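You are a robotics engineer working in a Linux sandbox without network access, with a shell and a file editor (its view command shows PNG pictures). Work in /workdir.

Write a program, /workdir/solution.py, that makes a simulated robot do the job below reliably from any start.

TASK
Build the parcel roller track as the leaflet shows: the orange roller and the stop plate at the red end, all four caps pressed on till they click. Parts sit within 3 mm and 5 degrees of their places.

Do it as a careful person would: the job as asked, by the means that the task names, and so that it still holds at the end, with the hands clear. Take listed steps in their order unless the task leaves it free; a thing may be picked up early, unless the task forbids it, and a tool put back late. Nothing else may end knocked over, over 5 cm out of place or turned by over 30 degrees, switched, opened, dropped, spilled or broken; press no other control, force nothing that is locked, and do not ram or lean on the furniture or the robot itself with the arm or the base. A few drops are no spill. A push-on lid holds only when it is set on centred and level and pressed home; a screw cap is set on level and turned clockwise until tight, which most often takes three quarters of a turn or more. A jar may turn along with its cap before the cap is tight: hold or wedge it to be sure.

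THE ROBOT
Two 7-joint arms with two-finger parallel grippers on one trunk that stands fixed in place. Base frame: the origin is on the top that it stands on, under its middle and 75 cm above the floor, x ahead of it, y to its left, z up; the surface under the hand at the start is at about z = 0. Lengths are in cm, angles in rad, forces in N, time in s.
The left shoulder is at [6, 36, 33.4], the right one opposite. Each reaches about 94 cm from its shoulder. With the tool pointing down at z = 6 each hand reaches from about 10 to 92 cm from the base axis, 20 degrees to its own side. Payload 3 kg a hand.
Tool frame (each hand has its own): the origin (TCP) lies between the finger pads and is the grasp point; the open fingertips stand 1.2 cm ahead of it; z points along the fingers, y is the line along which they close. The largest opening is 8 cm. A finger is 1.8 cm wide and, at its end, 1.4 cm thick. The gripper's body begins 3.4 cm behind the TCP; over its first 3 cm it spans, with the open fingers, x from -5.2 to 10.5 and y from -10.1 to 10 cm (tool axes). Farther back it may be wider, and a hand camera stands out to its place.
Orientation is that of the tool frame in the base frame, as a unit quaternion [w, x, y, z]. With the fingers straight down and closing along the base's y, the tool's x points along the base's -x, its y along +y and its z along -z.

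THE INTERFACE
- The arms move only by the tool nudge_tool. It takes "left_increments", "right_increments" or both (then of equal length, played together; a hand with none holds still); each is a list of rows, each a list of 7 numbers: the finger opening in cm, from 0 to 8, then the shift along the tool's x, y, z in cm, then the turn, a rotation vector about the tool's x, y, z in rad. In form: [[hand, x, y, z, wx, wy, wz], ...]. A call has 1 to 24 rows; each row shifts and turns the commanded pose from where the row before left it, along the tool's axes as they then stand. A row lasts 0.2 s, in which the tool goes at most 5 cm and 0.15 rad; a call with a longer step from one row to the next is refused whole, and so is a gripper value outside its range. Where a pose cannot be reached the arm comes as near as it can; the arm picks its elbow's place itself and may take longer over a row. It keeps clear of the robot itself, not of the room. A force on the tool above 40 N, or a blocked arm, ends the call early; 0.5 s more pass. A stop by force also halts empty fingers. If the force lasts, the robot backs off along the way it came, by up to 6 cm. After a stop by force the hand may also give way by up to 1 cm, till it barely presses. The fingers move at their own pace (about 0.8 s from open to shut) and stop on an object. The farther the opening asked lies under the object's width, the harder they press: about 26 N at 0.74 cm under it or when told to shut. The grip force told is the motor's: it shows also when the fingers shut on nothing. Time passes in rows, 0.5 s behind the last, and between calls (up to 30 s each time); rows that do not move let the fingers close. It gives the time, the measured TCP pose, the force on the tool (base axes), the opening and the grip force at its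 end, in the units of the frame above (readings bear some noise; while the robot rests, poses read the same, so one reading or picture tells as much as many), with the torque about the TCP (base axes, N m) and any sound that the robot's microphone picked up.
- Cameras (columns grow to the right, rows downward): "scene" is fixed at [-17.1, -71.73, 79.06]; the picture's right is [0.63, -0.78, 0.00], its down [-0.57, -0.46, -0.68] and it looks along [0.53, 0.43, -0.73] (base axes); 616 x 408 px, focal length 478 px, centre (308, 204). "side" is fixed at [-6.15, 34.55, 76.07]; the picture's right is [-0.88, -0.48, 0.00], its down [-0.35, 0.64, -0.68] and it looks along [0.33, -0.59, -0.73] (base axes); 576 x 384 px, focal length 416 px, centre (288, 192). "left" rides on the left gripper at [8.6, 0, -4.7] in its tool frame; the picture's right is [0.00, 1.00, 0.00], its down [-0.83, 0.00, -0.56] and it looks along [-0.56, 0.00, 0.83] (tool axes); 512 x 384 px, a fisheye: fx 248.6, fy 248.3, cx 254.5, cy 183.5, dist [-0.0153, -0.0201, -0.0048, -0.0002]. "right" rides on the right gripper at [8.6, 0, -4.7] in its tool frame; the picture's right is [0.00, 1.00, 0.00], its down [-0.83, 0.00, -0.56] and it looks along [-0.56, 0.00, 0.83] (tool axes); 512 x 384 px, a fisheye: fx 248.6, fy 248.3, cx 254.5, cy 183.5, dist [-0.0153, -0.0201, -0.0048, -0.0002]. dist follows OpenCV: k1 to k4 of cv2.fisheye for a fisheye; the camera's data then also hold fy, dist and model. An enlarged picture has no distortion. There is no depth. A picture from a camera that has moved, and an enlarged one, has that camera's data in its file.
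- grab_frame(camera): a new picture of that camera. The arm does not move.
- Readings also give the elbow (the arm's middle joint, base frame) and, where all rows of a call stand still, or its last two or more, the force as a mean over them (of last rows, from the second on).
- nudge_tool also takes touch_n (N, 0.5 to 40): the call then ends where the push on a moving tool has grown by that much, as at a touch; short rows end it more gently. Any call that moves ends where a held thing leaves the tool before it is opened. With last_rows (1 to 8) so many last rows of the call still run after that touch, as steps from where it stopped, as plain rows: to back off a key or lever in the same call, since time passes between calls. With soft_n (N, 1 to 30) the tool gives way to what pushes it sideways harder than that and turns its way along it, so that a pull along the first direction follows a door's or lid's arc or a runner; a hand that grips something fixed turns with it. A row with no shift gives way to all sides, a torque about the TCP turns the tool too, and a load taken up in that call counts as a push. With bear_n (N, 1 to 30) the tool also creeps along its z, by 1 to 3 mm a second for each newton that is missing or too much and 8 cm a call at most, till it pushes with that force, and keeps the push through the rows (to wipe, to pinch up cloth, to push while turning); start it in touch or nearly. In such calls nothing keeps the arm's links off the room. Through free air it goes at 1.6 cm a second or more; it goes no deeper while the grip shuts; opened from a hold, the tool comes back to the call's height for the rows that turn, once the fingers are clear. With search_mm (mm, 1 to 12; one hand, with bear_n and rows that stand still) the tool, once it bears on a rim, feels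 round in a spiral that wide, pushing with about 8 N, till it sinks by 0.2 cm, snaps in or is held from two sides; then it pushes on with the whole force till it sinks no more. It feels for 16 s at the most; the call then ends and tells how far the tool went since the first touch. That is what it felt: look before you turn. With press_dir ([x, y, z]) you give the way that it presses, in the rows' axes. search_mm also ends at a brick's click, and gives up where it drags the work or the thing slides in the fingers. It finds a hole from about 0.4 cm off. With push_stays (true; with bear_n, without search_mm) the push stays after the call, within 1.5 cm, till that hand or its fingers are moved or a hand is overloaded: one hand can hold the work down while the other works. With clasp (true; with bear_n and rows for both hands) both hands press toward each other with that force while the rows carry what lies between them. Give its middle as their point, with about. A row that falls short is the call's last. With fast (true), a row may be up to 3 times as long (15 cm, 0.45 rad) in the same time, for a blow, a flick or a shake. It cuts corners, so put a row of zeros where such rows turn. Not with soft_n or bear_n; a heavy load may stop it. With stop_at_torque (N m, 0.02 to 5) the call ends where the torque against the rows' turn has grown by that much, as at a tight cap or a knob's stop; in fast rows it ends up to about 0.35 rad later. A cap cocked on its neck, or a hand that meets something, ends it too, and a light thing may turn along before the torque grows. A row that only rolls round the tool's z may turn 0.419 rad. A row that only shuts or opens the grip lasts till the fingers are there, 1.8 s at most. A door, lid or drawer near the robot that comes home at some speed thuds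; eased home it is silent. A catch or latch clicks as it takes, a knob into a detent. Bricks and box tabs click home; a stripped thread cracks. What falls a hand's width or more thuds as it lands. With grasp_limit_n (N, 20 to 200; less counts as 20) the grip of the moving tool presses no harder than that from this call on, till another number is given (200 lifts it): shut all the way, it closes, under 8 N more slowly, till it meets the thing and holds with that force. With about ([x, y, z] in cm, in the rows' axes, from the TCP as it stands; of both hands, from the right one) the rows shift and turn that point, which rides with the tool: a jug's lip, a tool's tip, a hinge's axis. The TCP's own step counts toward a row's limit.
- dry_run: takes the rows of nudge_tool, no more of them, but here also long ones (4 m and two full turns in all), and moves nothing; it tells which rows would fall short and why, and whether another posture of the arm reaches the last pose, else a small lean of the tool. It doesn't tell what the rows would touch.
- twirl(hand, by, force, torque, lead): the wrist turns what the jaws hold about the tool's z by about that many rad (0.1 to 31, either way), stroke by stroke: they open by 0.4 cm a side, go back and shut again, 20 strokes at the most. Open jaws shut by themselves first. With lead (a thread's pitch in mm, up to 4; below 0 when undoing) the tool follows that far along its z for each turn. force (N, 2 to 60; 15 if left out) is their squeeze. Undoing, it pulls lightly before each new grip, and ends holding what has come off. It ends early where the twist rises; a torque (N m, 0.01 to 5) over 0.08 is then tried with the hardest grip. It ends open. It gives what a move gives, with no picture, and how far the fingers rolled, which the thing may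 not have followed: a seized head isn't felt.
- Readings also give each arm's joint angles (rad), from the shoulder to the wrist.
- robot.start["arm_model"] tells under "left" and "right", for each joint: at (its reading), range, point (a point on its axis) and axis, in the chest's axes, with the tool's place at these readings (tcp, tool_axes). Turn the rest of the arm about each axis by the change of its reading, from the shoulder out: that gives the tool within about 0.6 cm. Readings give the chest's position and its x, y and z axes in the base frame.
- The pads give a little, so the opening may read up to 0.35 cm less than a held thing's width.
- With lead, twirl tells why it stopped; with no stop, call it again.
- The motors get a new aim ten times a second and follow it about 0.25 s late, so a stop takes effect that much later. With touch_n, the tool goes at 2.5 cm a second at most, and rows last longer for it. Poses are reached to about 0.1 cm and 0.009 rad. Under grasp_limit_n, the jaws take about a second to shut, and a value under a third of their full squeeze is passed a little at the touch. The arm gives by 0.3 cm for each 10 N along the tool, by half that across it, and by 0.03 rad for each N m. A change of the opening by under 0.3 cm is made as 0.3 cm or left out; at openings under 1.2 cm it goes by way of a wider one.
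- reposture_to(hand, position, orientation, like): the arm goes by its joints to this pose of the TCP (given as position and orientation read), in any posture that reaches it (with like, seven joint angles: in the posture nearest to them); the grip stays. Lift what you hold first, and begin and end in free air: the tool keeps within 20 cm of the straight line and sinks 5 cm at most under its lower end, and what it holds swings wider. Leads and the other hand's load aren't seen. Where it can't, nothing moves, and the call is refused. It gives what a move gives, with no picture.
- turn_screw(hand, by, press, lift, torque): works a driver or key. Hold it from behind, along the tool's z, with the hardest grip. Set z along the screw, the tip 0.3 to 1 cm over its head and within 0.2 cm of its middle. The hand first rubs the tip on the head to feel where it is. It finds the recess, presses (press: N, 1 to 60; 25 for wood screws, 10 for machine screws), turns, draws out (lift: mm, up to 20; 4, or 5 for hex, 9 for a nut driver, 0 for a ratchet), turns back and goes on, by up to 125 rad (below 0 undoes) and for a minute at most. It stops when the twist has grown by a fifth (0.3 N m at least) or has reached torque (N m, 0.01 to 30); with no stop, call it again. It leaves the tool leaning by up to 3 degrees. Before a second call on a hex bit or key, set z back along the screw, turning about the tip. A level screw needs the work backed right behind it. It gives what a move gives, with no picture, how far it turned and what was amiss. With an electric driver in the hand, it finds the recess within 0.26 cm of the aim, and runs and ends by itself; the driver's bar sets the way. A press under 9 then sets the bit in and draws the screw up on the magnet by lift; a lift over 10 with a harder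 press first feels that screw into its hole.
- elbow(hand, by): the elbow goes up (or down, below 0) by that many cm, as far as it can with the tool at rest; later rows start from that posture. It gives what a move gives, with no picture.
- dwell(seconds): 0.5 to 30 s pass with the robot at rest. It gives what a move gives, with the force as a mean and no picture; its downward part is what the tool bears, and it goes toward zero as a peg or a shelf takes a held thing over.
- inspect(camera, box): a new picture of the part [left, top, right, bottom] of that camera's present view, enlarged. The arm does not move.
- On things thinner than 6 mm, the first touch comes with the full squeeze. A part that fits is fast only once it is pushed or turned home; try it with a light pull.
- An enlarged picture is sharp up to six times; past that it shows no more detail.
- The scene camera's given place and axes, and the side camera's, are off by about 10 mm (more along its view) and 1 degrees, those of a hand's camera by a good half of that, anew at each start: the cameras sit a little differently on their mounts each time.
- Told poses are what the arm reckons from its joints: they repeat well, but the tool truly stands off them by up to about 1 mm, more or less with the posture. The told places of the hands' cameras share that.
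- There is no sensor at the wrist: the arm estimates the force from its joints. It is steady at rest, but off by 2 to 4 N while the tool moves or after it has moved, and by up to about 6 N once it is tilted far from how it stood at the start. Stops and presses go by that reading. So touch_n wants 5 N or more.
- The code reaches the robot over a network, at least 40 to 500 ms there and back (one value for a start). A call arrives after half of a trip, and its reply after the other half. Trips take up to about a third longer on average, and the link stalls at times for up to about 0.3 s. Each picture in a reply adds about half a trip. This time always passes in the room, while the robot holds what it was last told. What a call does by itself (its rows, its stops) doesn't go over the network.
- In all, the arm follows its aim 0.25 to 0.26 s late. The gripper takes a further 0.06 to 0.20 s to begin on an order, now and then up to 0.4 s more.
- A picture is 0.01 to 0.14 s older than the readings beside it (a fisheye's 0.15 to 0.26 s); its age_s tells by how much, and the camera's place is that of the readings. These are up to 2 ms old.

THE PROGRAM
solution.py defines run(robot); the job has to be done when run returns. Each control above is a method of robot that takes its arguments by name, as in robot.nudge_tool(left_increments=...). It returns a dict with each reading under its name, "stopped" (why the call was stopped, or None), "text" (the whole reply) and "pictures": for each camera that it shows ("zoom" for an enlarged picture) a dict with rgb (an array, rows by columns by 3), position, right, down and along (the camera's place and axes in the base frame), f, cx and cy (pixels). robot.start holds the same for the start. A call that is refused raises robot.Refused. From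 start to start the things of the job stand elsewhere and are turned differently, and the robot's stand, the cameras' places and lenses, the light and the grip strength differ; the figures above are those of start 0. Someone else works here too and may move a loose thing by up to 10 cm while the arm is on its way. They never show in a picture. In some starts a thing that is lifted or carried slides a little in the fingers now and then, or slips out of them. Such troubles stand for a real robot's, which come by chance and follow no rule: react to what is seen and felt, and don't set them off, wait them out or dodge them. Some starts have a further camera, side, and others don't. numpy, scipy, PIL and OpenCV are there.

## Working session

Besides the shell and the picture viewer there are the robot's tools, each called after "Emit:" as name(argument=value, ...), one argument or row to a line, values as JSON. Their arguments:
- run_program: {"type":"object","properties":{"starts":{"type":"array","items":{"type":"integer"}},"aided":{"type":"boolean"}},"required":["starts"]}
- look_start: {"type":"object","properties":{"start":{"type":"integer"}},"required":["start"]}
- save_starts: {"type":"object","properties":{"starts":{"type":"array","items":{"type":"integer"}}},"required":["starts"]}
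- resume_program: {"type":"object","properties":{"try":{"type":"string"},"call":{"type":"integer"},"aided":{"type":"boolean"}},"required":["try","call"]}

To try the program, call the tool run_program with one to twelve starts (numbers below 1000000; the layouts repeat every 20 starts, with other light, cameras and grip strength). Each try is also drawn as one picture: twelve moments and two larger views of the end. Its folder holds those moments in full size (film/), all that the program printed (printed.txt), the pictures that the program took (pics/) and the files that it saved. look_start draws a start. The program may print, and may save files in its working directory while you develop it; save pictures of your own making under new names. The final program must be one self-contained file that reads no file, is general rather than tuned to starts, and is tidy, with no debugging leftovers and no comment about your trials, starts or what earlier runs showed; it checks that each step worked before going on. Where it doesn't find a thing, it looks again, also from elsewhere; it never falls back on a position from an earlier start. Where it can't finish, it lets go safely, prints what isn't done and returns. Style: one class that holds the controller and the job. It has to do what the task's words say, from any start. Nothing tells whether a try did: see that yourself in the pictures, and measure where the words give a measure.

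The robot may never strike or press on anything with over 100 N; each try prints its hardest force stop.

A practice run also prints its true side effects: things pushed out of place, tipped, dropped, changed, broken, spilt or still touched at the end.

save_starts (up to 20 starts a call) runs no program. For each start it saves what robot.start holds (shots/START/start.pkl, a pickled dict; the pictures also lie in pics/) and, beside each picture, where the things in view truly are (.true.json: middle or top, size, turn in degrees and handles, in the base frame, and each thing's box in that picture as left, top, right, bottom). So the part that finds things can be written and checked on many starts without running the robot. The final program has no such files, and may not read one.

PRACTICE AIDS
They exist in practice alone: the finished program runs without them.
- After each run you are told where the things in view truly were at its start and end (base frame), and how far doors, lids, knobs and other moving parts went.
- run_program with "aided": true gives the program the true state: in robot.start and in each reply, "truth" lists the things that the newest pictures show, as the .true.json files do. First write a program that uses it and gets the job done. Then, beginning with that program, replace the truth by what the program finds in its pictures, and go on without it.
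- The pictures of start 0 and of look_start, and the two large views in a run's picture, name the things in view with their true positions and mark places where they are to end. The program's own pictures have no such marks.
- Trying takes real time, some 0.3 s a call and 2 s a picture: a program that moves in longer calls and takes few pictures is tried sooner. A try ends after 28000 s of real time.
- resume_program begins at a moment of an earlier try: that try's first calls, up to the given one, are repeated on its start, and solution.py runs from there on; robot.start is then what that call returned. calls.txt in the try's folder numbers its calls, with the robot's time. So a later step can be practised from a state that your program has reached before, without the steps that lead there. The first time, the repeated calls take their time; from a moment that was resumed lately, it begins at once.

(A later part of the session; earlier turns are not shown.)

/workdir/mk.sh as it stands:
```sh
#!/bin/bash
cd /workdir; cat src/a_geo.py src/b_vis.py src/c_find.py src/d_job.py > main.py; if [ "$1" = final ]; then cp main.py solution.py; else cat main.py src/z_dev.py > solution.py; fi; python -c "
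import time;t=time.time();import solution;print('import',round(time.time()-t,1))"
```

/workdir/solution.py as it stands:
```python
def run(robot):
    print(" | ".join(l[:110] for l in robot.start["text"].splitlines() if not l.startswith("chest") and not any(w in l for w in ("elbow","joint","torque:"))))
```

Emit:
resume_program(
  try="070_start117",
  call=127,
)

```text
start 117: the program ran to its end; ended at 199 s after 0 calls; force stops 0; side effects: track rail1 is still touched; picture: runs/072_start117/film.png
truly, at the start (base frame, cm): slotted rail middle [29.8, -4.0, 2.0], turned 0.0 degrees; yellow guide bar middle [29.8, 6.4, 1.7], turned 0.0 degrees; slotted rail middle [29.8, 1.2, 2.0], turned 0.0 degrees; yellow guide bar middle [31.8, 13.5, 1.7], turned 12.0 degrees; blue roller middle [22.4, -45.6, 2.1], turned -90.0 degrees; blue roller middle [22.4, -58.6, 2.1], turned -90.0 degrees; blue roller middle [37.2, -45.6, 2.1], turned -90.0 degrees; blue roller middle [37.2, -52.1, 2.1], turned -90.0 degrees; orange brake roller middle [22.4, -52.1, 2.1], turned -90.0 degrees; red stop plate middle [40.3, -13.5, 3.9], turned 0.0 degrees; green ramp middle [39.2, -33.0, 2.2], turned 0.0 degrees; push cap middle [34.8, -10.0, 1.5], turned -90.0 degrees; push cap middle [36.6, -16.3, 1.5], turned 66.0 degrees; push cap middle [34.8, -32.5, 1.5], turned -90.0 degrees; push cap middle [33.8, -38.1, 1.5], turned -144.0 degrees; track leaflet middle [55.2, -24.0, 13.3], turned -90.0 degrees
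truly, at the end (base frame, cm): slotted rail middle [17.7, -24.1, 2.8], turned -90.0 degrees; yellow guide bar middle [29.8, 6.4, 1.7], turned 0.0 degrees; slotted rail middle [29.8, 1.2, 2.0], turned -1.0 degrees; yellow guide bar middle [31.8, 13.5, 1.7], turned 12.0 degrees; blue roller middle [22.4, -45.6, 2.1], turned -90.0 degrees; blue roller middle [22.4, -58.6, 2.1], turned -90.0 degrees; blue roller middle [37.2, -45.6, 2.1], turned -90.0 degrees; blue roller middle [37.2, -52.1, 2.1], turned -90.0 degrees; orange brake roller middle [22.4, -52.1, 2.1], turned -90.0 degrees; red stop plate middle [40.3, -13.5, 3.9], turned 0.0 degrees; green ramp middle [39.2, -33.0, 2.2], turned 0.0 degrees; push cap middle [34.8, -10.0, 1.5], turned -90.0 degrees; push cap middle [36.6, -16.3, 1.5], turned 66.0 degrees; push cap middle [34.8, -32.5, 1.5], turned -90.0 degrees; push cap middle [33.8, -38.1, 1.5], turned -144.0 degrees; track bed middle [23.6, -24.0, 4.1], turned -90.0 degrees
clock: 198.4 | left_position: [28.05, 65.86, 35.92] | left_orientation: [-0.124, -0.38, 0.915, -0.05] | left_contact_force: [1.5, -0.1, -1.3] | left_mean force: [1.54, -0.08, -1.33] | left_opening: 8.0 | left_grip_force: 0.1 | right_position: [31.28, 1.22, 2.96] | right_orientation: [0.002, 0.967, -0.004, 0.255] | right_contact_force: [-0.4, 0.3, 2.5] | right_mean force: [-0.24, 0.44, 2.74] | right_opening: 1.41 | right_grip_force: 43.1
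```

Emit:
resume_program(
  try="070_start116",
  call=404,
)

```text
start 116: the program ran to its end; ended at 541 s after 0 calls; force stops 0; side effects: track guide1 is still touched; picture: runs/073_start116/film.png
truly, at the start (base frame, cm): slotted rail middle [29.8, -4.0, 2.0], turned 0.0 degrees; yellow guide bar middle [29.8, 6.4, 1.7], turned 0.0 degrees; slotted rail middle [29.8, 1.2, 2.0], turned 0.0 degrees; yellow guide bar middle [32.3, 15.3, 1.7], turned 26.0 degrees; blue roller middle [22.4, -45.6, 2.1], turned -90.0 degrees; blue roller middle [22.4, -58.6, 2.1], turned -90.0 degrees; blue roller middle [37.2, -45.6, 2.1], turned -90.0 degrees; blue roller middle [37.2, -52.1, 2.1], turned -90.0 degrees; orange brake roller middle [22.4, -52.1, 2.1], turned -90.0 degrees; red stop plate middle [40.3, -13.5, 3.9], turned 0.0 degrees; green ramp middle [39.2, -33.0, 2.2], turned 0.0 degrees; push cap middle [34.1, -11.9, 1.5], turned 5.0 degrees; push cap middle [34.2, -17.6, 1.5], turned -154.0 degrees; push cap middle [34.8, -32.5, 1.5], turned -90.0 degrees; push cap middle [34.8, -38.0, 1.5], turned -90.0 degrees; track leaflet middle [55.4, -23.1, 13.3], turned -90.0 degrees
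truly, at the end (base frame, cm): slotted rail middle [17.8, -24.0, 2.8], turned -90.0 degrees; yellow guide bar middle [17.8, -23.9, 5.3], turned 90.0 degrees; slotted rail middle [29.5, -24.0, 2.8], turned -90.0 degrees; yellow guide bar middle [32.3, 15.3, 1.7], turned 26.0 degrees; blue roller middle [23.7, -15.4, 3.3], turned -90.0 degrees; blue roller middle [23.7, -19.7, 3.3], turned -90.0 degrees; blue roller middle [23.7, -24.0, 3.3], turned -90.0 degrees; blue roller middle [23.6, -28.3, 3.3], turned -90.0 degrees; orange brake roller middle [23.7, -32.6, 3.3], turned -90.0 degrees; red stop plate middle [23.7, -35.6, 4.5], turned -90.0 degrees; green ramp middle [23.7, -11.3, 3.0], turned -90.0 degrees; push cap middle [34.1, -11.9, 1.5], turned 5.0 degrees; push cap middle [34.2, -17.6, 1.5], turned -154.0 degrees; push cap middle [34.8, -32.5, 1.5], turned -90.0 degrees; push cap middle [34.8, -38.0, 1.5], turned -90.0 degrees; track bed middle [23.6, -24.0, 4.1], turned -90.0 degrees
clock: 540.9 | left_position: [28.17, 65.76, 36.13] | left_orientation: [-0.12, -0.377, 0.917, -0.051] | left_contact_force: [-1.4, -1.6, 0.1] | left_mean force: [-1.42, -1.61, 0.1] | left_opening: 8.01 | left_grip_force: 0.1 | right_position: [33.82, 16.06, 2.69] | right_orientation: [-0.243, -0.216, 0.944, -0.056] | right_contact_force: [-0.4, -1.3, 1.0] | right_mean force: [-0.28, -1.19, 1.1] | right_opening: 1.37 | right_grip_force: 41.0
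```

Emit:
resume_program(
  try="070_start117",
  call=399,
)

```text
start 117: the program ran to its end; ended at 616 s after 0 calls; force stops 1, the hardest at 42 N; side effects: track guide0 is still touched; picture: runs/074_start117/film.png
truly, at the start (base frame, cm): slotted rail middle [29.8, -4.0, 2.0], turned 0.0 degrees; yellow guide bar middle [29.8, 6.4, 1.7], turned 0.0 degrees; slotted rail middle [29.8, 1.2, 2.0], turned 0.0 degrees; yellow guide bar middle [31.8, 13.5, 1.7], turned 12.0 degrees; blue roller middle [22.4, -45.6, 2.1], turned -90.0 degrees; blue roller middle [22.4, -58.6, 2.1], turned -90.0 degrees; blue roller middle [37.2, -45.6, 2.1], turned -90.0 degrees; blue roller middle [37.2, -52.1, 2.1], turned -90.0 degrees; orange brake roller middle [22.4, -52.1, 2.1], turned -90.0 degrees; red stop plate middle [40.3, -13.5, 3.9], turned 0.0 degrees; green ramp middle [39.2, -33.0, 2.2], turned 0.0 degrees; push cap middle [34.8, -10.0, 1.5], turned -90.0 degrees; push cap middle [36.6, -16.3, 1.5], turned 66.0 degrees; push cap middle [34.8, -32.5, 1.5], turned -90.0 degrees; push cap middle [33.8, -38.1, 1.5], turned -144.0 degrees; track leaflet middle [55.2, -24.0, 13.3], turned -90.0 degrees
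truly, at the end (base frame, cm): slotted rail middle [17.7, -24.1, 2.8], turned -90.0 degrees; yellow guide bar middle [29.8, 6.5, 1.7], turned 0.0 degrees; slotted rail middle [29.5, -24.1, 2.8], turned -90.0 degrees; yellow guide bar middle [17.8, -23.9, 5.3], turned 90.0 degrees; blue roller middle [23.6, -15.5, 3.3], turned -90.0 degrees; blue roller middle [23.7, -19.8, 3.3], turned -90.0 degrees; blue roller middle [23.6, -24.0, 3.3], turned -90.0 degrees; blue roller middle [23.6, -28.4, 3.3], turned -90.0 degrees; orange brake roller middle [23.7, -32.7, 3.3], turned -90.0 degrees; red stop plate middle [23.6, -35.6, 4.5], turned -90.0 degrees; green ramp middle [23.7, -11.4, 3.0], turned -90.0 degrees; push cap middle [34.8, -10.0, 1.5], turned -90.0 degrees; push cap middle [34.8, -32.5, 1.5], turned -90.0 degrees; push cap middle [33.8, -38.1, 1.5], turned -145.0 degrees; track bed middle [23.6, -24.0, 4.1], turned -90.0 degrees; track board middle [29.8, -24.0, 1.3], turned -90.0 degrees
clock: 615.9 | left_position: [28.02, 65.89, 35.9] | left_orientation: [-0.124, -0.38, 0.915, -0.05] | left_contact_force: [1.8, 0.6, -2.3] | left_mean force: [1.8, 0.57, -2.33] | left_opening: 8.0 | left_grip_force: 0.1 | right_position: [28.44, 6.58, 2.69] | right_orientation: [0.001, 0.967, -0.002, 0.255] | right_contact_force: [0.8, -0.8, 3.3] | right_mean force: [0.76, -0.65, 3.14] | right_opening: 1.39 | right_grip_force: 43.1 | stops so far: 1, the hardest at 42 N
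```

Emit:
resume_program(
  try="070_start117",
  call=398,
)

```text
start 117: the program ran to its end; ended at 615 s after 0 calls; force stops 1, the hardest at 42 N; side effects: none; picture: runs/075_start117/film.png
truly, at the start (base frame, cm): slotted rail middle [29.8, -4.0, 2.0], turned 0.0 degrees; yellow guide bar middle [29.8, 6.4, 1.7], turned 0.0 degrees; slotted rail middle [29.8, 1.2, 2.0], turned 0.0 degrees; yellow guide bar middle [31.8, 13.5, 1.7], turned 12.0 degrees; blue roller middle [22.4, -45.6, 2.1], turned -90.0 degrees; blue roller middle [22.4, -58.6, 2.1], turned -90.0 degrees; blue roller middle [37.2, -45.6, 2.1], turned -90.0 degrees; blue roller middle [37.2, -52.1, 2.1], turned -90.0 degrees; orange brake roller middle [22.4, -52.1, 2.1], turned -90.0 degrees; red stop plate middle [40.3, -13.5, 3.9], turned 0.0 degrees; green ramp middle [39.2, -33.0, 2.2], turned 0.0 degrees; push cap middle [34.8, -10.0, 1.5], turned -90.0 degrees; push cap middle [36.6, -16.3, 1.5], turned 66.0 degrees; push cap middle [34.8, -32.5, 1.5], turned -90.0 degrees; push cap middle [33.8, -38.1, 1.5], turned -144.0 degrees; track leaflet middle [55.2, -24.0, 13.3], turned -90.0 degrees
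truly, at the end (base frame, cm): slotted rail middle [17.7, -24.1, 2.8], turned -90.0 degrees; yellow guide bar middle [29.8, 6.4, 1.7], turned 0.0 degrees; slotted rail middle [29.5, -24.1, 2.8], turned -90.0 degrees; yellow guide bar middle [17.8, -23.9, 5.3], turned 90.0 degrees; blue roller middle [23.6, -15.5, 3.3], turned -90.0 degrees; blue roller middle [23.7, -19.8, 3.3], turned -90.0 degrees; blue roller middle [23.6, -24.0, 3.3], turned -90.0 degrees; blue roller middle [23.6, -28.4, 3.3], turned -90.0 degrees; orange brake roller middle [23.7, -32.7, 3.3], turned -90.0 degrees; red stop plate middle [23.6, -35.6, 4.5], turned -90.0 degrees; green ramp middle [23.7, -11.4, 3.0], turned -90.0 degrees; push cap middle [34.8, -10.0, 1.5], turned -90.0 degrees; push cap middle [34.8, -32.5, 1.5], turned -90.0 degrees; push cap middle [33.8, -38.1, 1.5], turned -145.0 degrees; track bed middle [23.6, -24.0, 4.1], turned -90.0 degrees; track board middle [29.8, -24.0, 1.3], turned -90.0 degrees
clock: 614.4 | left_position: [28.02, 65.89, 35.9] | left_orientation: [-0.124, -0.38, 0.915, -0.05] | left_contact_force: [1.8, 0.6, -2.4] | left_opening: 8.0 | left_grip_force: 0.0 | right_position: [28.41, 6.57, 2.7] | right_orientation: [0.001, 0.967, -0.002, 0.255] | right_contact_force: [0.7, -0.6, 3.0] | right_opening: 2.51 | right_grip_force: 0.1 | stops so far: 1, the hardest at 42 N
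```

Emit:
resume_program(
  try="070_start116",
  call=484,
)

```text
start 116: the program ran to its end; ended at 661 s after 0 calls; force stops 0; side effects: track cap0 is still touched; picture: runs/076_start116/film.png
truly, at the start (base frame, cm): slotted rail middle [29.8, -4.0, 2.0], turned 0.0 degrees; yellow guide bar middle [29.8, 6.4, 1.7], turned 0.0 degrees; slotted rail middle [29.8, 1.2, 2.0], turned 0.0 degrees; yellow guide bar middle [32.3, 15.3, 1.7], turned 26.0 degrees; blue roller middle [22.4, -45.6, 2.1], turned -90.0 degrees; blue roller middle [22.4, -58.6, 2.1], turned -90.0 degrees; blue roller middle [37.2, -45.6, 2.1], turned -90.0 degrees; blue roller middle [37.2, -52.1, 2.1], turned -90.0 degrees; orange brake roller middle [22.4, -52.1, 2.1], turned -90.0 degrees; red stop plate middle [40.3, -13.5, 3.9], turned 0.0 degrees; green ramp middle [39.2, -33.0, 2.2], turned 0.0 degrees; push cap middle [34.1, -11.9, 1.5], turned 5.0 degrees; push cap middle [34.2, -17.6, 1.5], turned -154.0 degrees; push cap middle [34.8, -32.5, 1.5], turned -90.0 degrees; push cap middle [34.8, -38.0, 1.5], turned -90.0 degrees; track leaflet middle [55.4, -23.1, 13.3], turned -90.0 degrees
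truly, at the end (base frame, cm): slotted rail middle [17.8, -24.0, 2.8], turned -90.0 degrees; yellow guide bar middle [17.8, -23.9, 5.3], turned 90.0 degrees; slotted rail middle [29.5, -24.0, 2.8], turned -90.0 degrees; yellow guide bar middle [29.5, -24.0, 5.3], turned 90.0 degrees; blue roller middle [23.7, -15.4, 3.3], turned -90.0 degrees; blue roller middle [23.7, -19.7, 3.3], turned -90.0 degrees; blue roller middle [23.7, -24.0, 3.3], turned -90.0 degrees; blue roller middle [23.6, -28.3, 3.3], turned -90.0 degrees; orange brake roller middle [23.7, -32.6, 3.3], turned -90.0 degrees; red stop plate middle [23.7, -35.6, 4.5], turned -90.0 degrees; green ramp middle [23.7, -11.3, 3.0], turned -90.0 degrees; push cap middle [17.8, -10.6, 8.8], turned 94.0 degrees; push cap middle [34.2, -17.6, 1.5], turned -154.0 degrees; push cap middle [34.8, -32.5, 1.5], turned -90.0 degrees; push cap middle [17.8, -37.4, 7.3], turned -49.0 degrees; track bed middle [23.6, -24.0, 4.1], turned -90.0 degrees
clock: 661.3 | left_position: [28.17, 65.77, 36.13] | left_orientation: [-0.12, -0.377, 0.917, -0.051] | left_contact_force: [-0.7, -1.0, 0.0] | left_opening: 8.01 | left_grip_force: 0.0 | right_position: [17.76, -10.4, 9.61] | right_orientation: [-0.191, -0.68, 0.683, -0.185] | right_contact_force: [1.8, -0.1, 1.2] | right_opening: 1.9 | right_grip_force: 41.3
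```

Emit:
resume_program(
  try="070_start116",
  call=516,
)

```text
start 116: the program ran to its end; ended at 712 s after 0 calls; force stops 0; side effects: track cap1 is still touched; picture: runs/077_start116/film.png
truly, at the start (base frame, cm): slotted rail middle [29.8, -4.0, 2.0], turned 0.0 degrees; yellow guide bar middle [29.8, 6.4, 1.7], turned 0.0 degrees; slotted rail middle [29.8, 1.2, 2.0], turned 0.0 degrees; yellow guide bar middle [32.3, 15.3, 1.7], turned 26.0 degrees; blue roller middle [22.4, -45.6, 2.1], turned -90.0 degrees; blue roller middle [22.4, -58.6, 2.1], turned -90.0 degrees; blue roller middle [37.2, -45.6, 2.1], turned -90.0 degrees; blue roller middle [37.2, -52.1, 2.1], turned -90.0 degrees; orange brake roller middle [22.4, -52.1, 2.1], turned -90.0 degrees; red stop plate middle [40.3, -13.5, 3.9], turned 0.0 degrees; green ramp middle [39.2, -33.0, 2.2], turned 0.0 degrees; push cap middle [34.1, -11.9, 1.5], turned 5.0 degrees; push cap middle [34.2, -17.6, 1.5], turned -154.0 degrees; push cap middle [34.8, -32.5, 1.5], turned -90.0 degrees; push cap middle [34.8, -38.0, 1.5], turned -90.0 degrees; track leaflet middle [55.4, -23.1, 13.3], turned -90.0 degrees
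truly, at the end (base frame, cm): slotted rail middle [17.8, -24.0, 2.8], turned -90.0 degrees; yellow guide bar middle [17.8, -23.9, 5.3], turned 90.0 degrees; slotted rail middle [29.5, -24.0, 2.8], turned -90.0 degrees; yellow guide bar middle [29.5, -24.0, 5.3], turned 90.0 degrees; blue roller middle [23.7, -15.4, 3.3], turned -90.0 degrees; blue roller middle [23.7, -19.7, 3.3], turned -90.0 degrees; blue roller middle [23.7, -24.0, 3.3], turned -90.0 degrees; blue roller middle [23.6, -28.3, 3.3], turned -90.0 degrees; orange brake roller middle [23.7, -32.6, 3.3], turned -90.0 degrees; red stop plate middle [23.7, -35.6, 4.5], turned -90.0 degrees; green ramp middle [23.7, -11.3, 3.0], turned -90.0 degrees; push cap middle [29.4, -37.4, 7.3], turned 175.0 degrees; push cap middle [34.8, -32.5, 1.5], turned -90.0 degrees; push cap middle [17.8, -37.4, 7.3], turned -49.0 degrees; track board middle [29.8, -24.0, 1.3], turned -90.0 degrees; track bed middle [23.6, -24.0, 4.1], turned -90.0 degrees
clock: 712.3 | left_position: [28.16, 65.78, 36.12] | left_orientation: [-0.12, -0.377, 0.917, -0.051] | left_contact_force: [-0.1, -1.7, -1.0] | left_mean force: [0.07, -1.56, -0.94] | left_opening: 8.01 | left_grip_force: 0.1 | right_position: [29.62, -37.56, 8.16] | right_orientation: [-0.253, 0.331, 0.904, 0.091] | right_contact_force: [-0.8, -0.1, 22.1] | right_mean force: [-0.49, 0.36, 20.08] | right_opening: 1.88 | right_grip_force: 41.0 | heard: snap
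```

Emit:
resume_program(
  try="070_start117",
  call=219,
)

```text
start 117: the program ran to its end; ended at 339 s after 0 calls; force stops 0; side effects: track roller2 is still touched; picture: runs/078_start117/film.png
truly, at the start (base frame, cm): slotted rail middle [29.8, -4.0, 2.0], turned 0.0 degrees; yellow guide bar middle [29.8, 6.4, 1.7], turned 0.0 degrees; slotted rail middle [29.8, 1.2, 2.0], turned 0.0 degrees; yellow guide bar middle [31.8, 13.5, 1.7], turned 12.0 degrees; blue roller middle [22.4, -45.6, 2.1], turned -90.0 degrees; blue roller middle [22.4, -58.6, 2.1], turned -90.0 degrees; blue roller middle [37.2, -45.6, 2.1], turned -90.0 degrees; blue roller middle [37.2, -52.1, 2.1], turned -90.0 degrees; orange brake roller middle [22.4, -52.1, 2.1], turned -90.0 degrees; red stop plate middle [40.3, -13.5, 3.9], turned 0.0 degrees; green ramp middle [39.2, -33.0, 2.2], turned 0.0 degrees; push cap middle [34.8, -10.0, 1.5], turned -90.0 degrees; push cap middle [36.6, -16.3, 1.5], turned 66.0 degrees; push cap middle [34.8, -32.5, 1.5], turned -90.0 degrees; push cap middle [33.8, -38.1, 1.5], turned -144.0 degrees; track leaflet middle [55.2, -24.0, 13.3], turned -90.0 degrees
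truly, at the end (base frame, cm): slotted rail middle [17.7, -24.1, 2.8], turned -90.0 degrees; yellow guide bar middle [29.8, 6.4, 1.7], turned 0.0 degrees; slotted rail middle [29.5, -24.1, 2.8], turned -90.0 degrees; yellow guide bar middle [31.8, 13.5, 1.7], turned 12.0 degrees; blue roller middle [22.4, -45.6, 2.1], turned -90.0 degrees; blue roller middle [22.4, -58.6, 2.1], turned -90.0 degrees; blue roller middle [37.2, -45.5, 2.1], turned -90.0 degrees; blue roller middle [23.6, -28.4, 3.3], turned -90.0 degrees; orange brake roller middle [23.7, -32.7, 3.3], turned -90.0 degrees; red stop plate middle [40.3, -13.5, 3.9], turned 0.0 degrees; green ramp middle [39.2, -33.0, 2.2], turned 0.0 degrees; push cap middle [34.8, -10.0, 1.5], turned -90.0 degrees; push cap middle [36.6, -16.3, 1.5], turned 66.0 degrees; push cap middle [34.8, -32.5, 1.5], turned -90.0 degrees; push cap middle [33.8, -38.1, 1.5], turned -145.0 degrees; track board middle [29.8, -24.0, 1.3], turned -90.0 degrees
clock: 338.4 | left_position: [28.05, 65.86, 35.92] | left_orientation: [-0.124, -0.38, 0.915, -0.05] | left_contact_force: [0.9, -0.2, -1.6] | left_mean force: [1.0, -0.25, -1.57] | left_opening: 8.0 | left_grip_force: 0.1 | right_position: [37.45, -45.47, 3.06] | right_orientation: [-0.277, 0.0, 0.961, -0.001] | right_contact_force: [0.8, -0.4, 3.3] | right_mean force: [0.81, -0.36, 3.41] | right_opening: 2.38 | right_grip_force: 43.1
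```

Emit:
resume_program(
  try="070_start116",
  call=517,
)

```text
start 116: the program ran to its end; ended at 714 s after 0 calls; force stops 0; side effects: none; picture: runs/079_start116/film.png
truly, at the start (base frame, cm): slotted rail middle [29.8, -4.0, 2.0], turned 0.0 degrees; yellow guide bar middle [29.8, 6.4, 1.7], turned 0.0 degrees; slotted rail middle [29.8, 1.2, 2.0], turned 0.0 degrees; yellow guide bar middle [32.3, 15.3, 1.7], turned 26.0 degrees; blue roller middle [22.4, -45.6, 2.1], turned -90.0 degrees; blue roller middle [22.4, -58.6, 2.1], turned -90.0 degrees; blue roller middle [37.2, -45.6, 2.1], turned -90.0 degrees; blue roller middle [37.2, -52.1, 2.1], turned -90.0 degrees; orange brake roller middle [22.4, -52.1, 2.1], turned -90.0 degrees; red stop plate middle [40.3, -13.5, 3.9], turned 0.0 degrees; green ramp middle [39.2, -33.0, 2.2], turned 0.0 degrees; push cap middle [34.1, -11.9, 1.5], turned 5.0 degrees; push cap middle [34.2, -17.6, 1.5], turned -154.0 degrees; push cap middle [34.8, -32.5, 1.5], turned -90.0 degrees; push cap middle [34.8, -38.0, 1.5], turned -90.0 degrees; track leaflet middle [55.4, -23.1, 13.3], turned -90.0 degrees
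truly, at the end (base frame, cm): slotted rail middle [17.8, -24.0, 2.8], turned -90.0 degrees; yellow guide bar middle [17.8, -23.9, 5.3], turned 90.0 degrees; slotted rail middle [29.5, -24.0, 2.8], turned -90.0 degrees; yellow guide bar middle [29.5, -24.0, 5.3], turned 90.0 degrees; blue roller middle [23.7, -15.4, 3.3], turned -90.0 degrees; blue roller middle [23.7, -19.7, 3.3], turned -90.0 degrees; blue roller middle [23.7, -24.0, 3.3], turned -90.0 degrees; blue roller middle [23.6, -28.3, 3.3], turned -90.0 degrees; orange brake roller middle [23.7, -32.6, 3.3], turned -90.0 degrees; red stop plate middle [23.7, -35.6, 4.5], turned -90.0 degrees; green ramp middle [23.7, -11.3, 3.0], turned -90.0 degrees; push cap middle [17.8, -10.6, 7.4], turned 94.0 degrees; push cap middle [29.4, -37.4, 7.3], turned 175.0 degrees; push cap middle [34.8, -32.5, 1.5], turned -90.0 degrees; push cap middle [17.8, -37.4, 7.3], turned -49.0 degrees; track board middle [29.8, -24.0, 1.3], turned -90.0 degrees
clock: 714.0 | left_position: [28.17, 65.77, 36.13] | left_orientation: [-0.12, -0.377, 0.917, -0.051] | left_contact_force: [-0.1, -1.8, -1.3] | left_mean force: [-0.13, -1.8, -1.26] | left_opening: 8.01 | left_grip_force: 0.1 | right_position: [29.62, -37.56, 8.16] | right_orientation: [-0.253, 0.332, 0.904, 0.091] | right_contact_force: [0.5, -1.0, 0.1] | right_mean force: [0.56, -1.03, 0.44] | right_opening: 3.39 | right_grip_force: 0.0
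```

View /workdir/runs/070_start134/film.png

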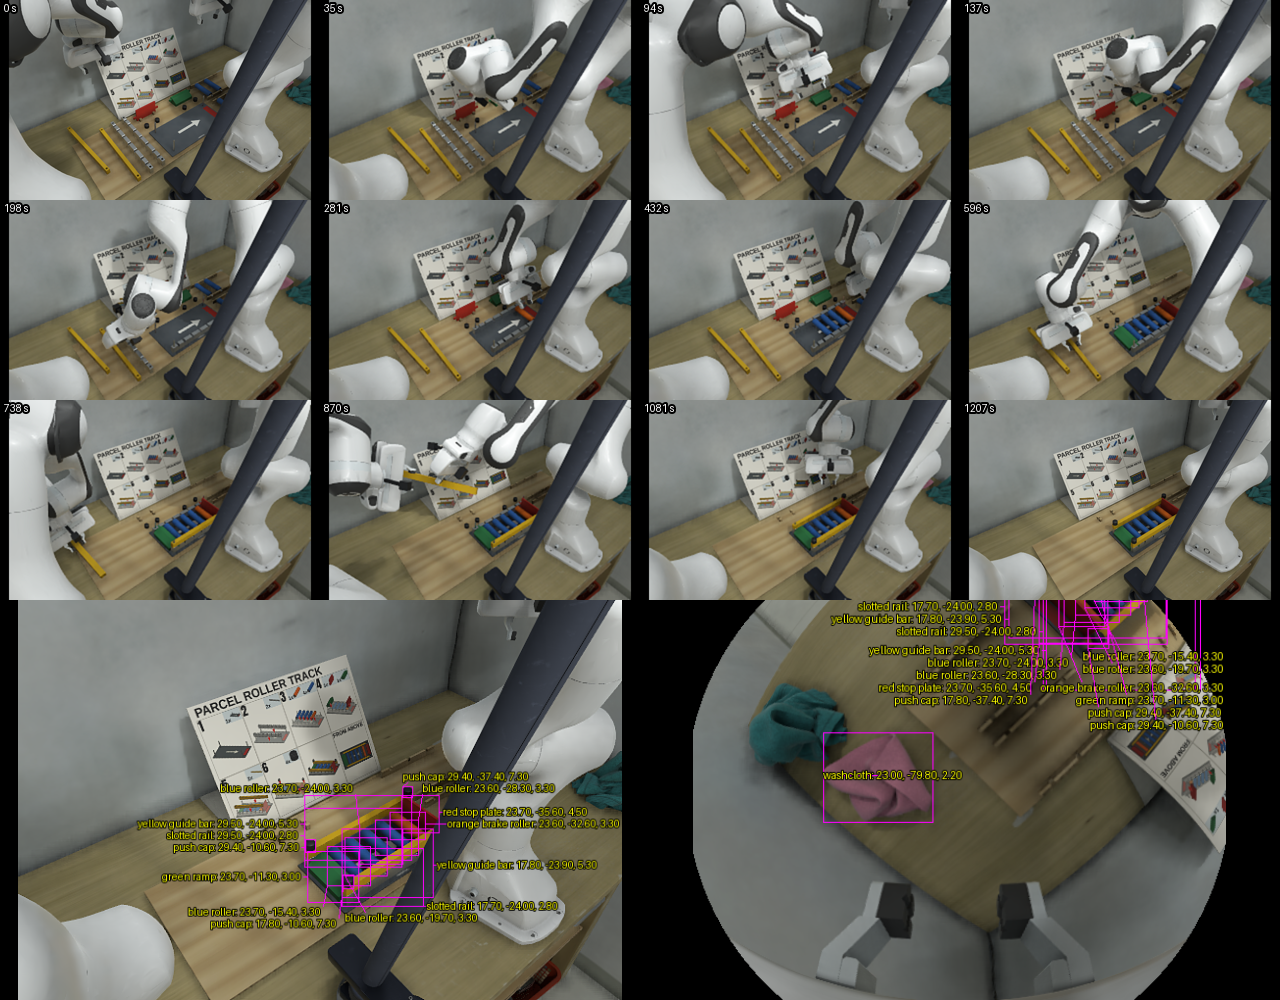

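```bash
cd /workdir && ./mk.sh final && cmp solution.py old/final_068.py && cmp solution.py runs/070_start147/solution.py && echo "identical to the tested file"; grep -c "^class " solution.py; grep -nE "open\(|pickle|truth|imread|np\.load|TODO|debug|start [0-9]" solution.py; grep -n "print(" solution.py; awk 'length>110' solution.py | wc -l; sed -n 1,22p solution.py; tail -3 solution.py
```

```text
import 0.9
identical to the tested file
1
2163:                print(f"{step.kind.name}: {trouble}")
2180:            print("Stopped:", trouble)
2186:            print("The track is built.")
2188:            print("Not done:", ", ".join(step.kind.name for step in self.open_steps()) or "all steps")
0
"""Builds the parcel roller track with both arms and their hand cameras.

Every part has a small model made of convex pieces. A part is found by its colour and then
located by fitting the model's edges to the pictures. The same models serve to choose grips
and paths that keep the hand clear. Lengths are in cm and poses are 4 x 4 matrices.
"""
import re
from contextlib import contextmanager, suppress
from functools import lru_cache
from itertools import combinations, islice, product
from types import SimpleNamespace as Record

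import cv2
import numpy as np
from scipy.ndimage import map_coordinates
from scipy.optimize import least_squares
from scipy.spatial import ConvexHull
from scipy.spatial.transform import Rotation


# ---------------------------------------------------------------------------------- poses


def run(robot):
    TrackBuilder(robot).build()
```

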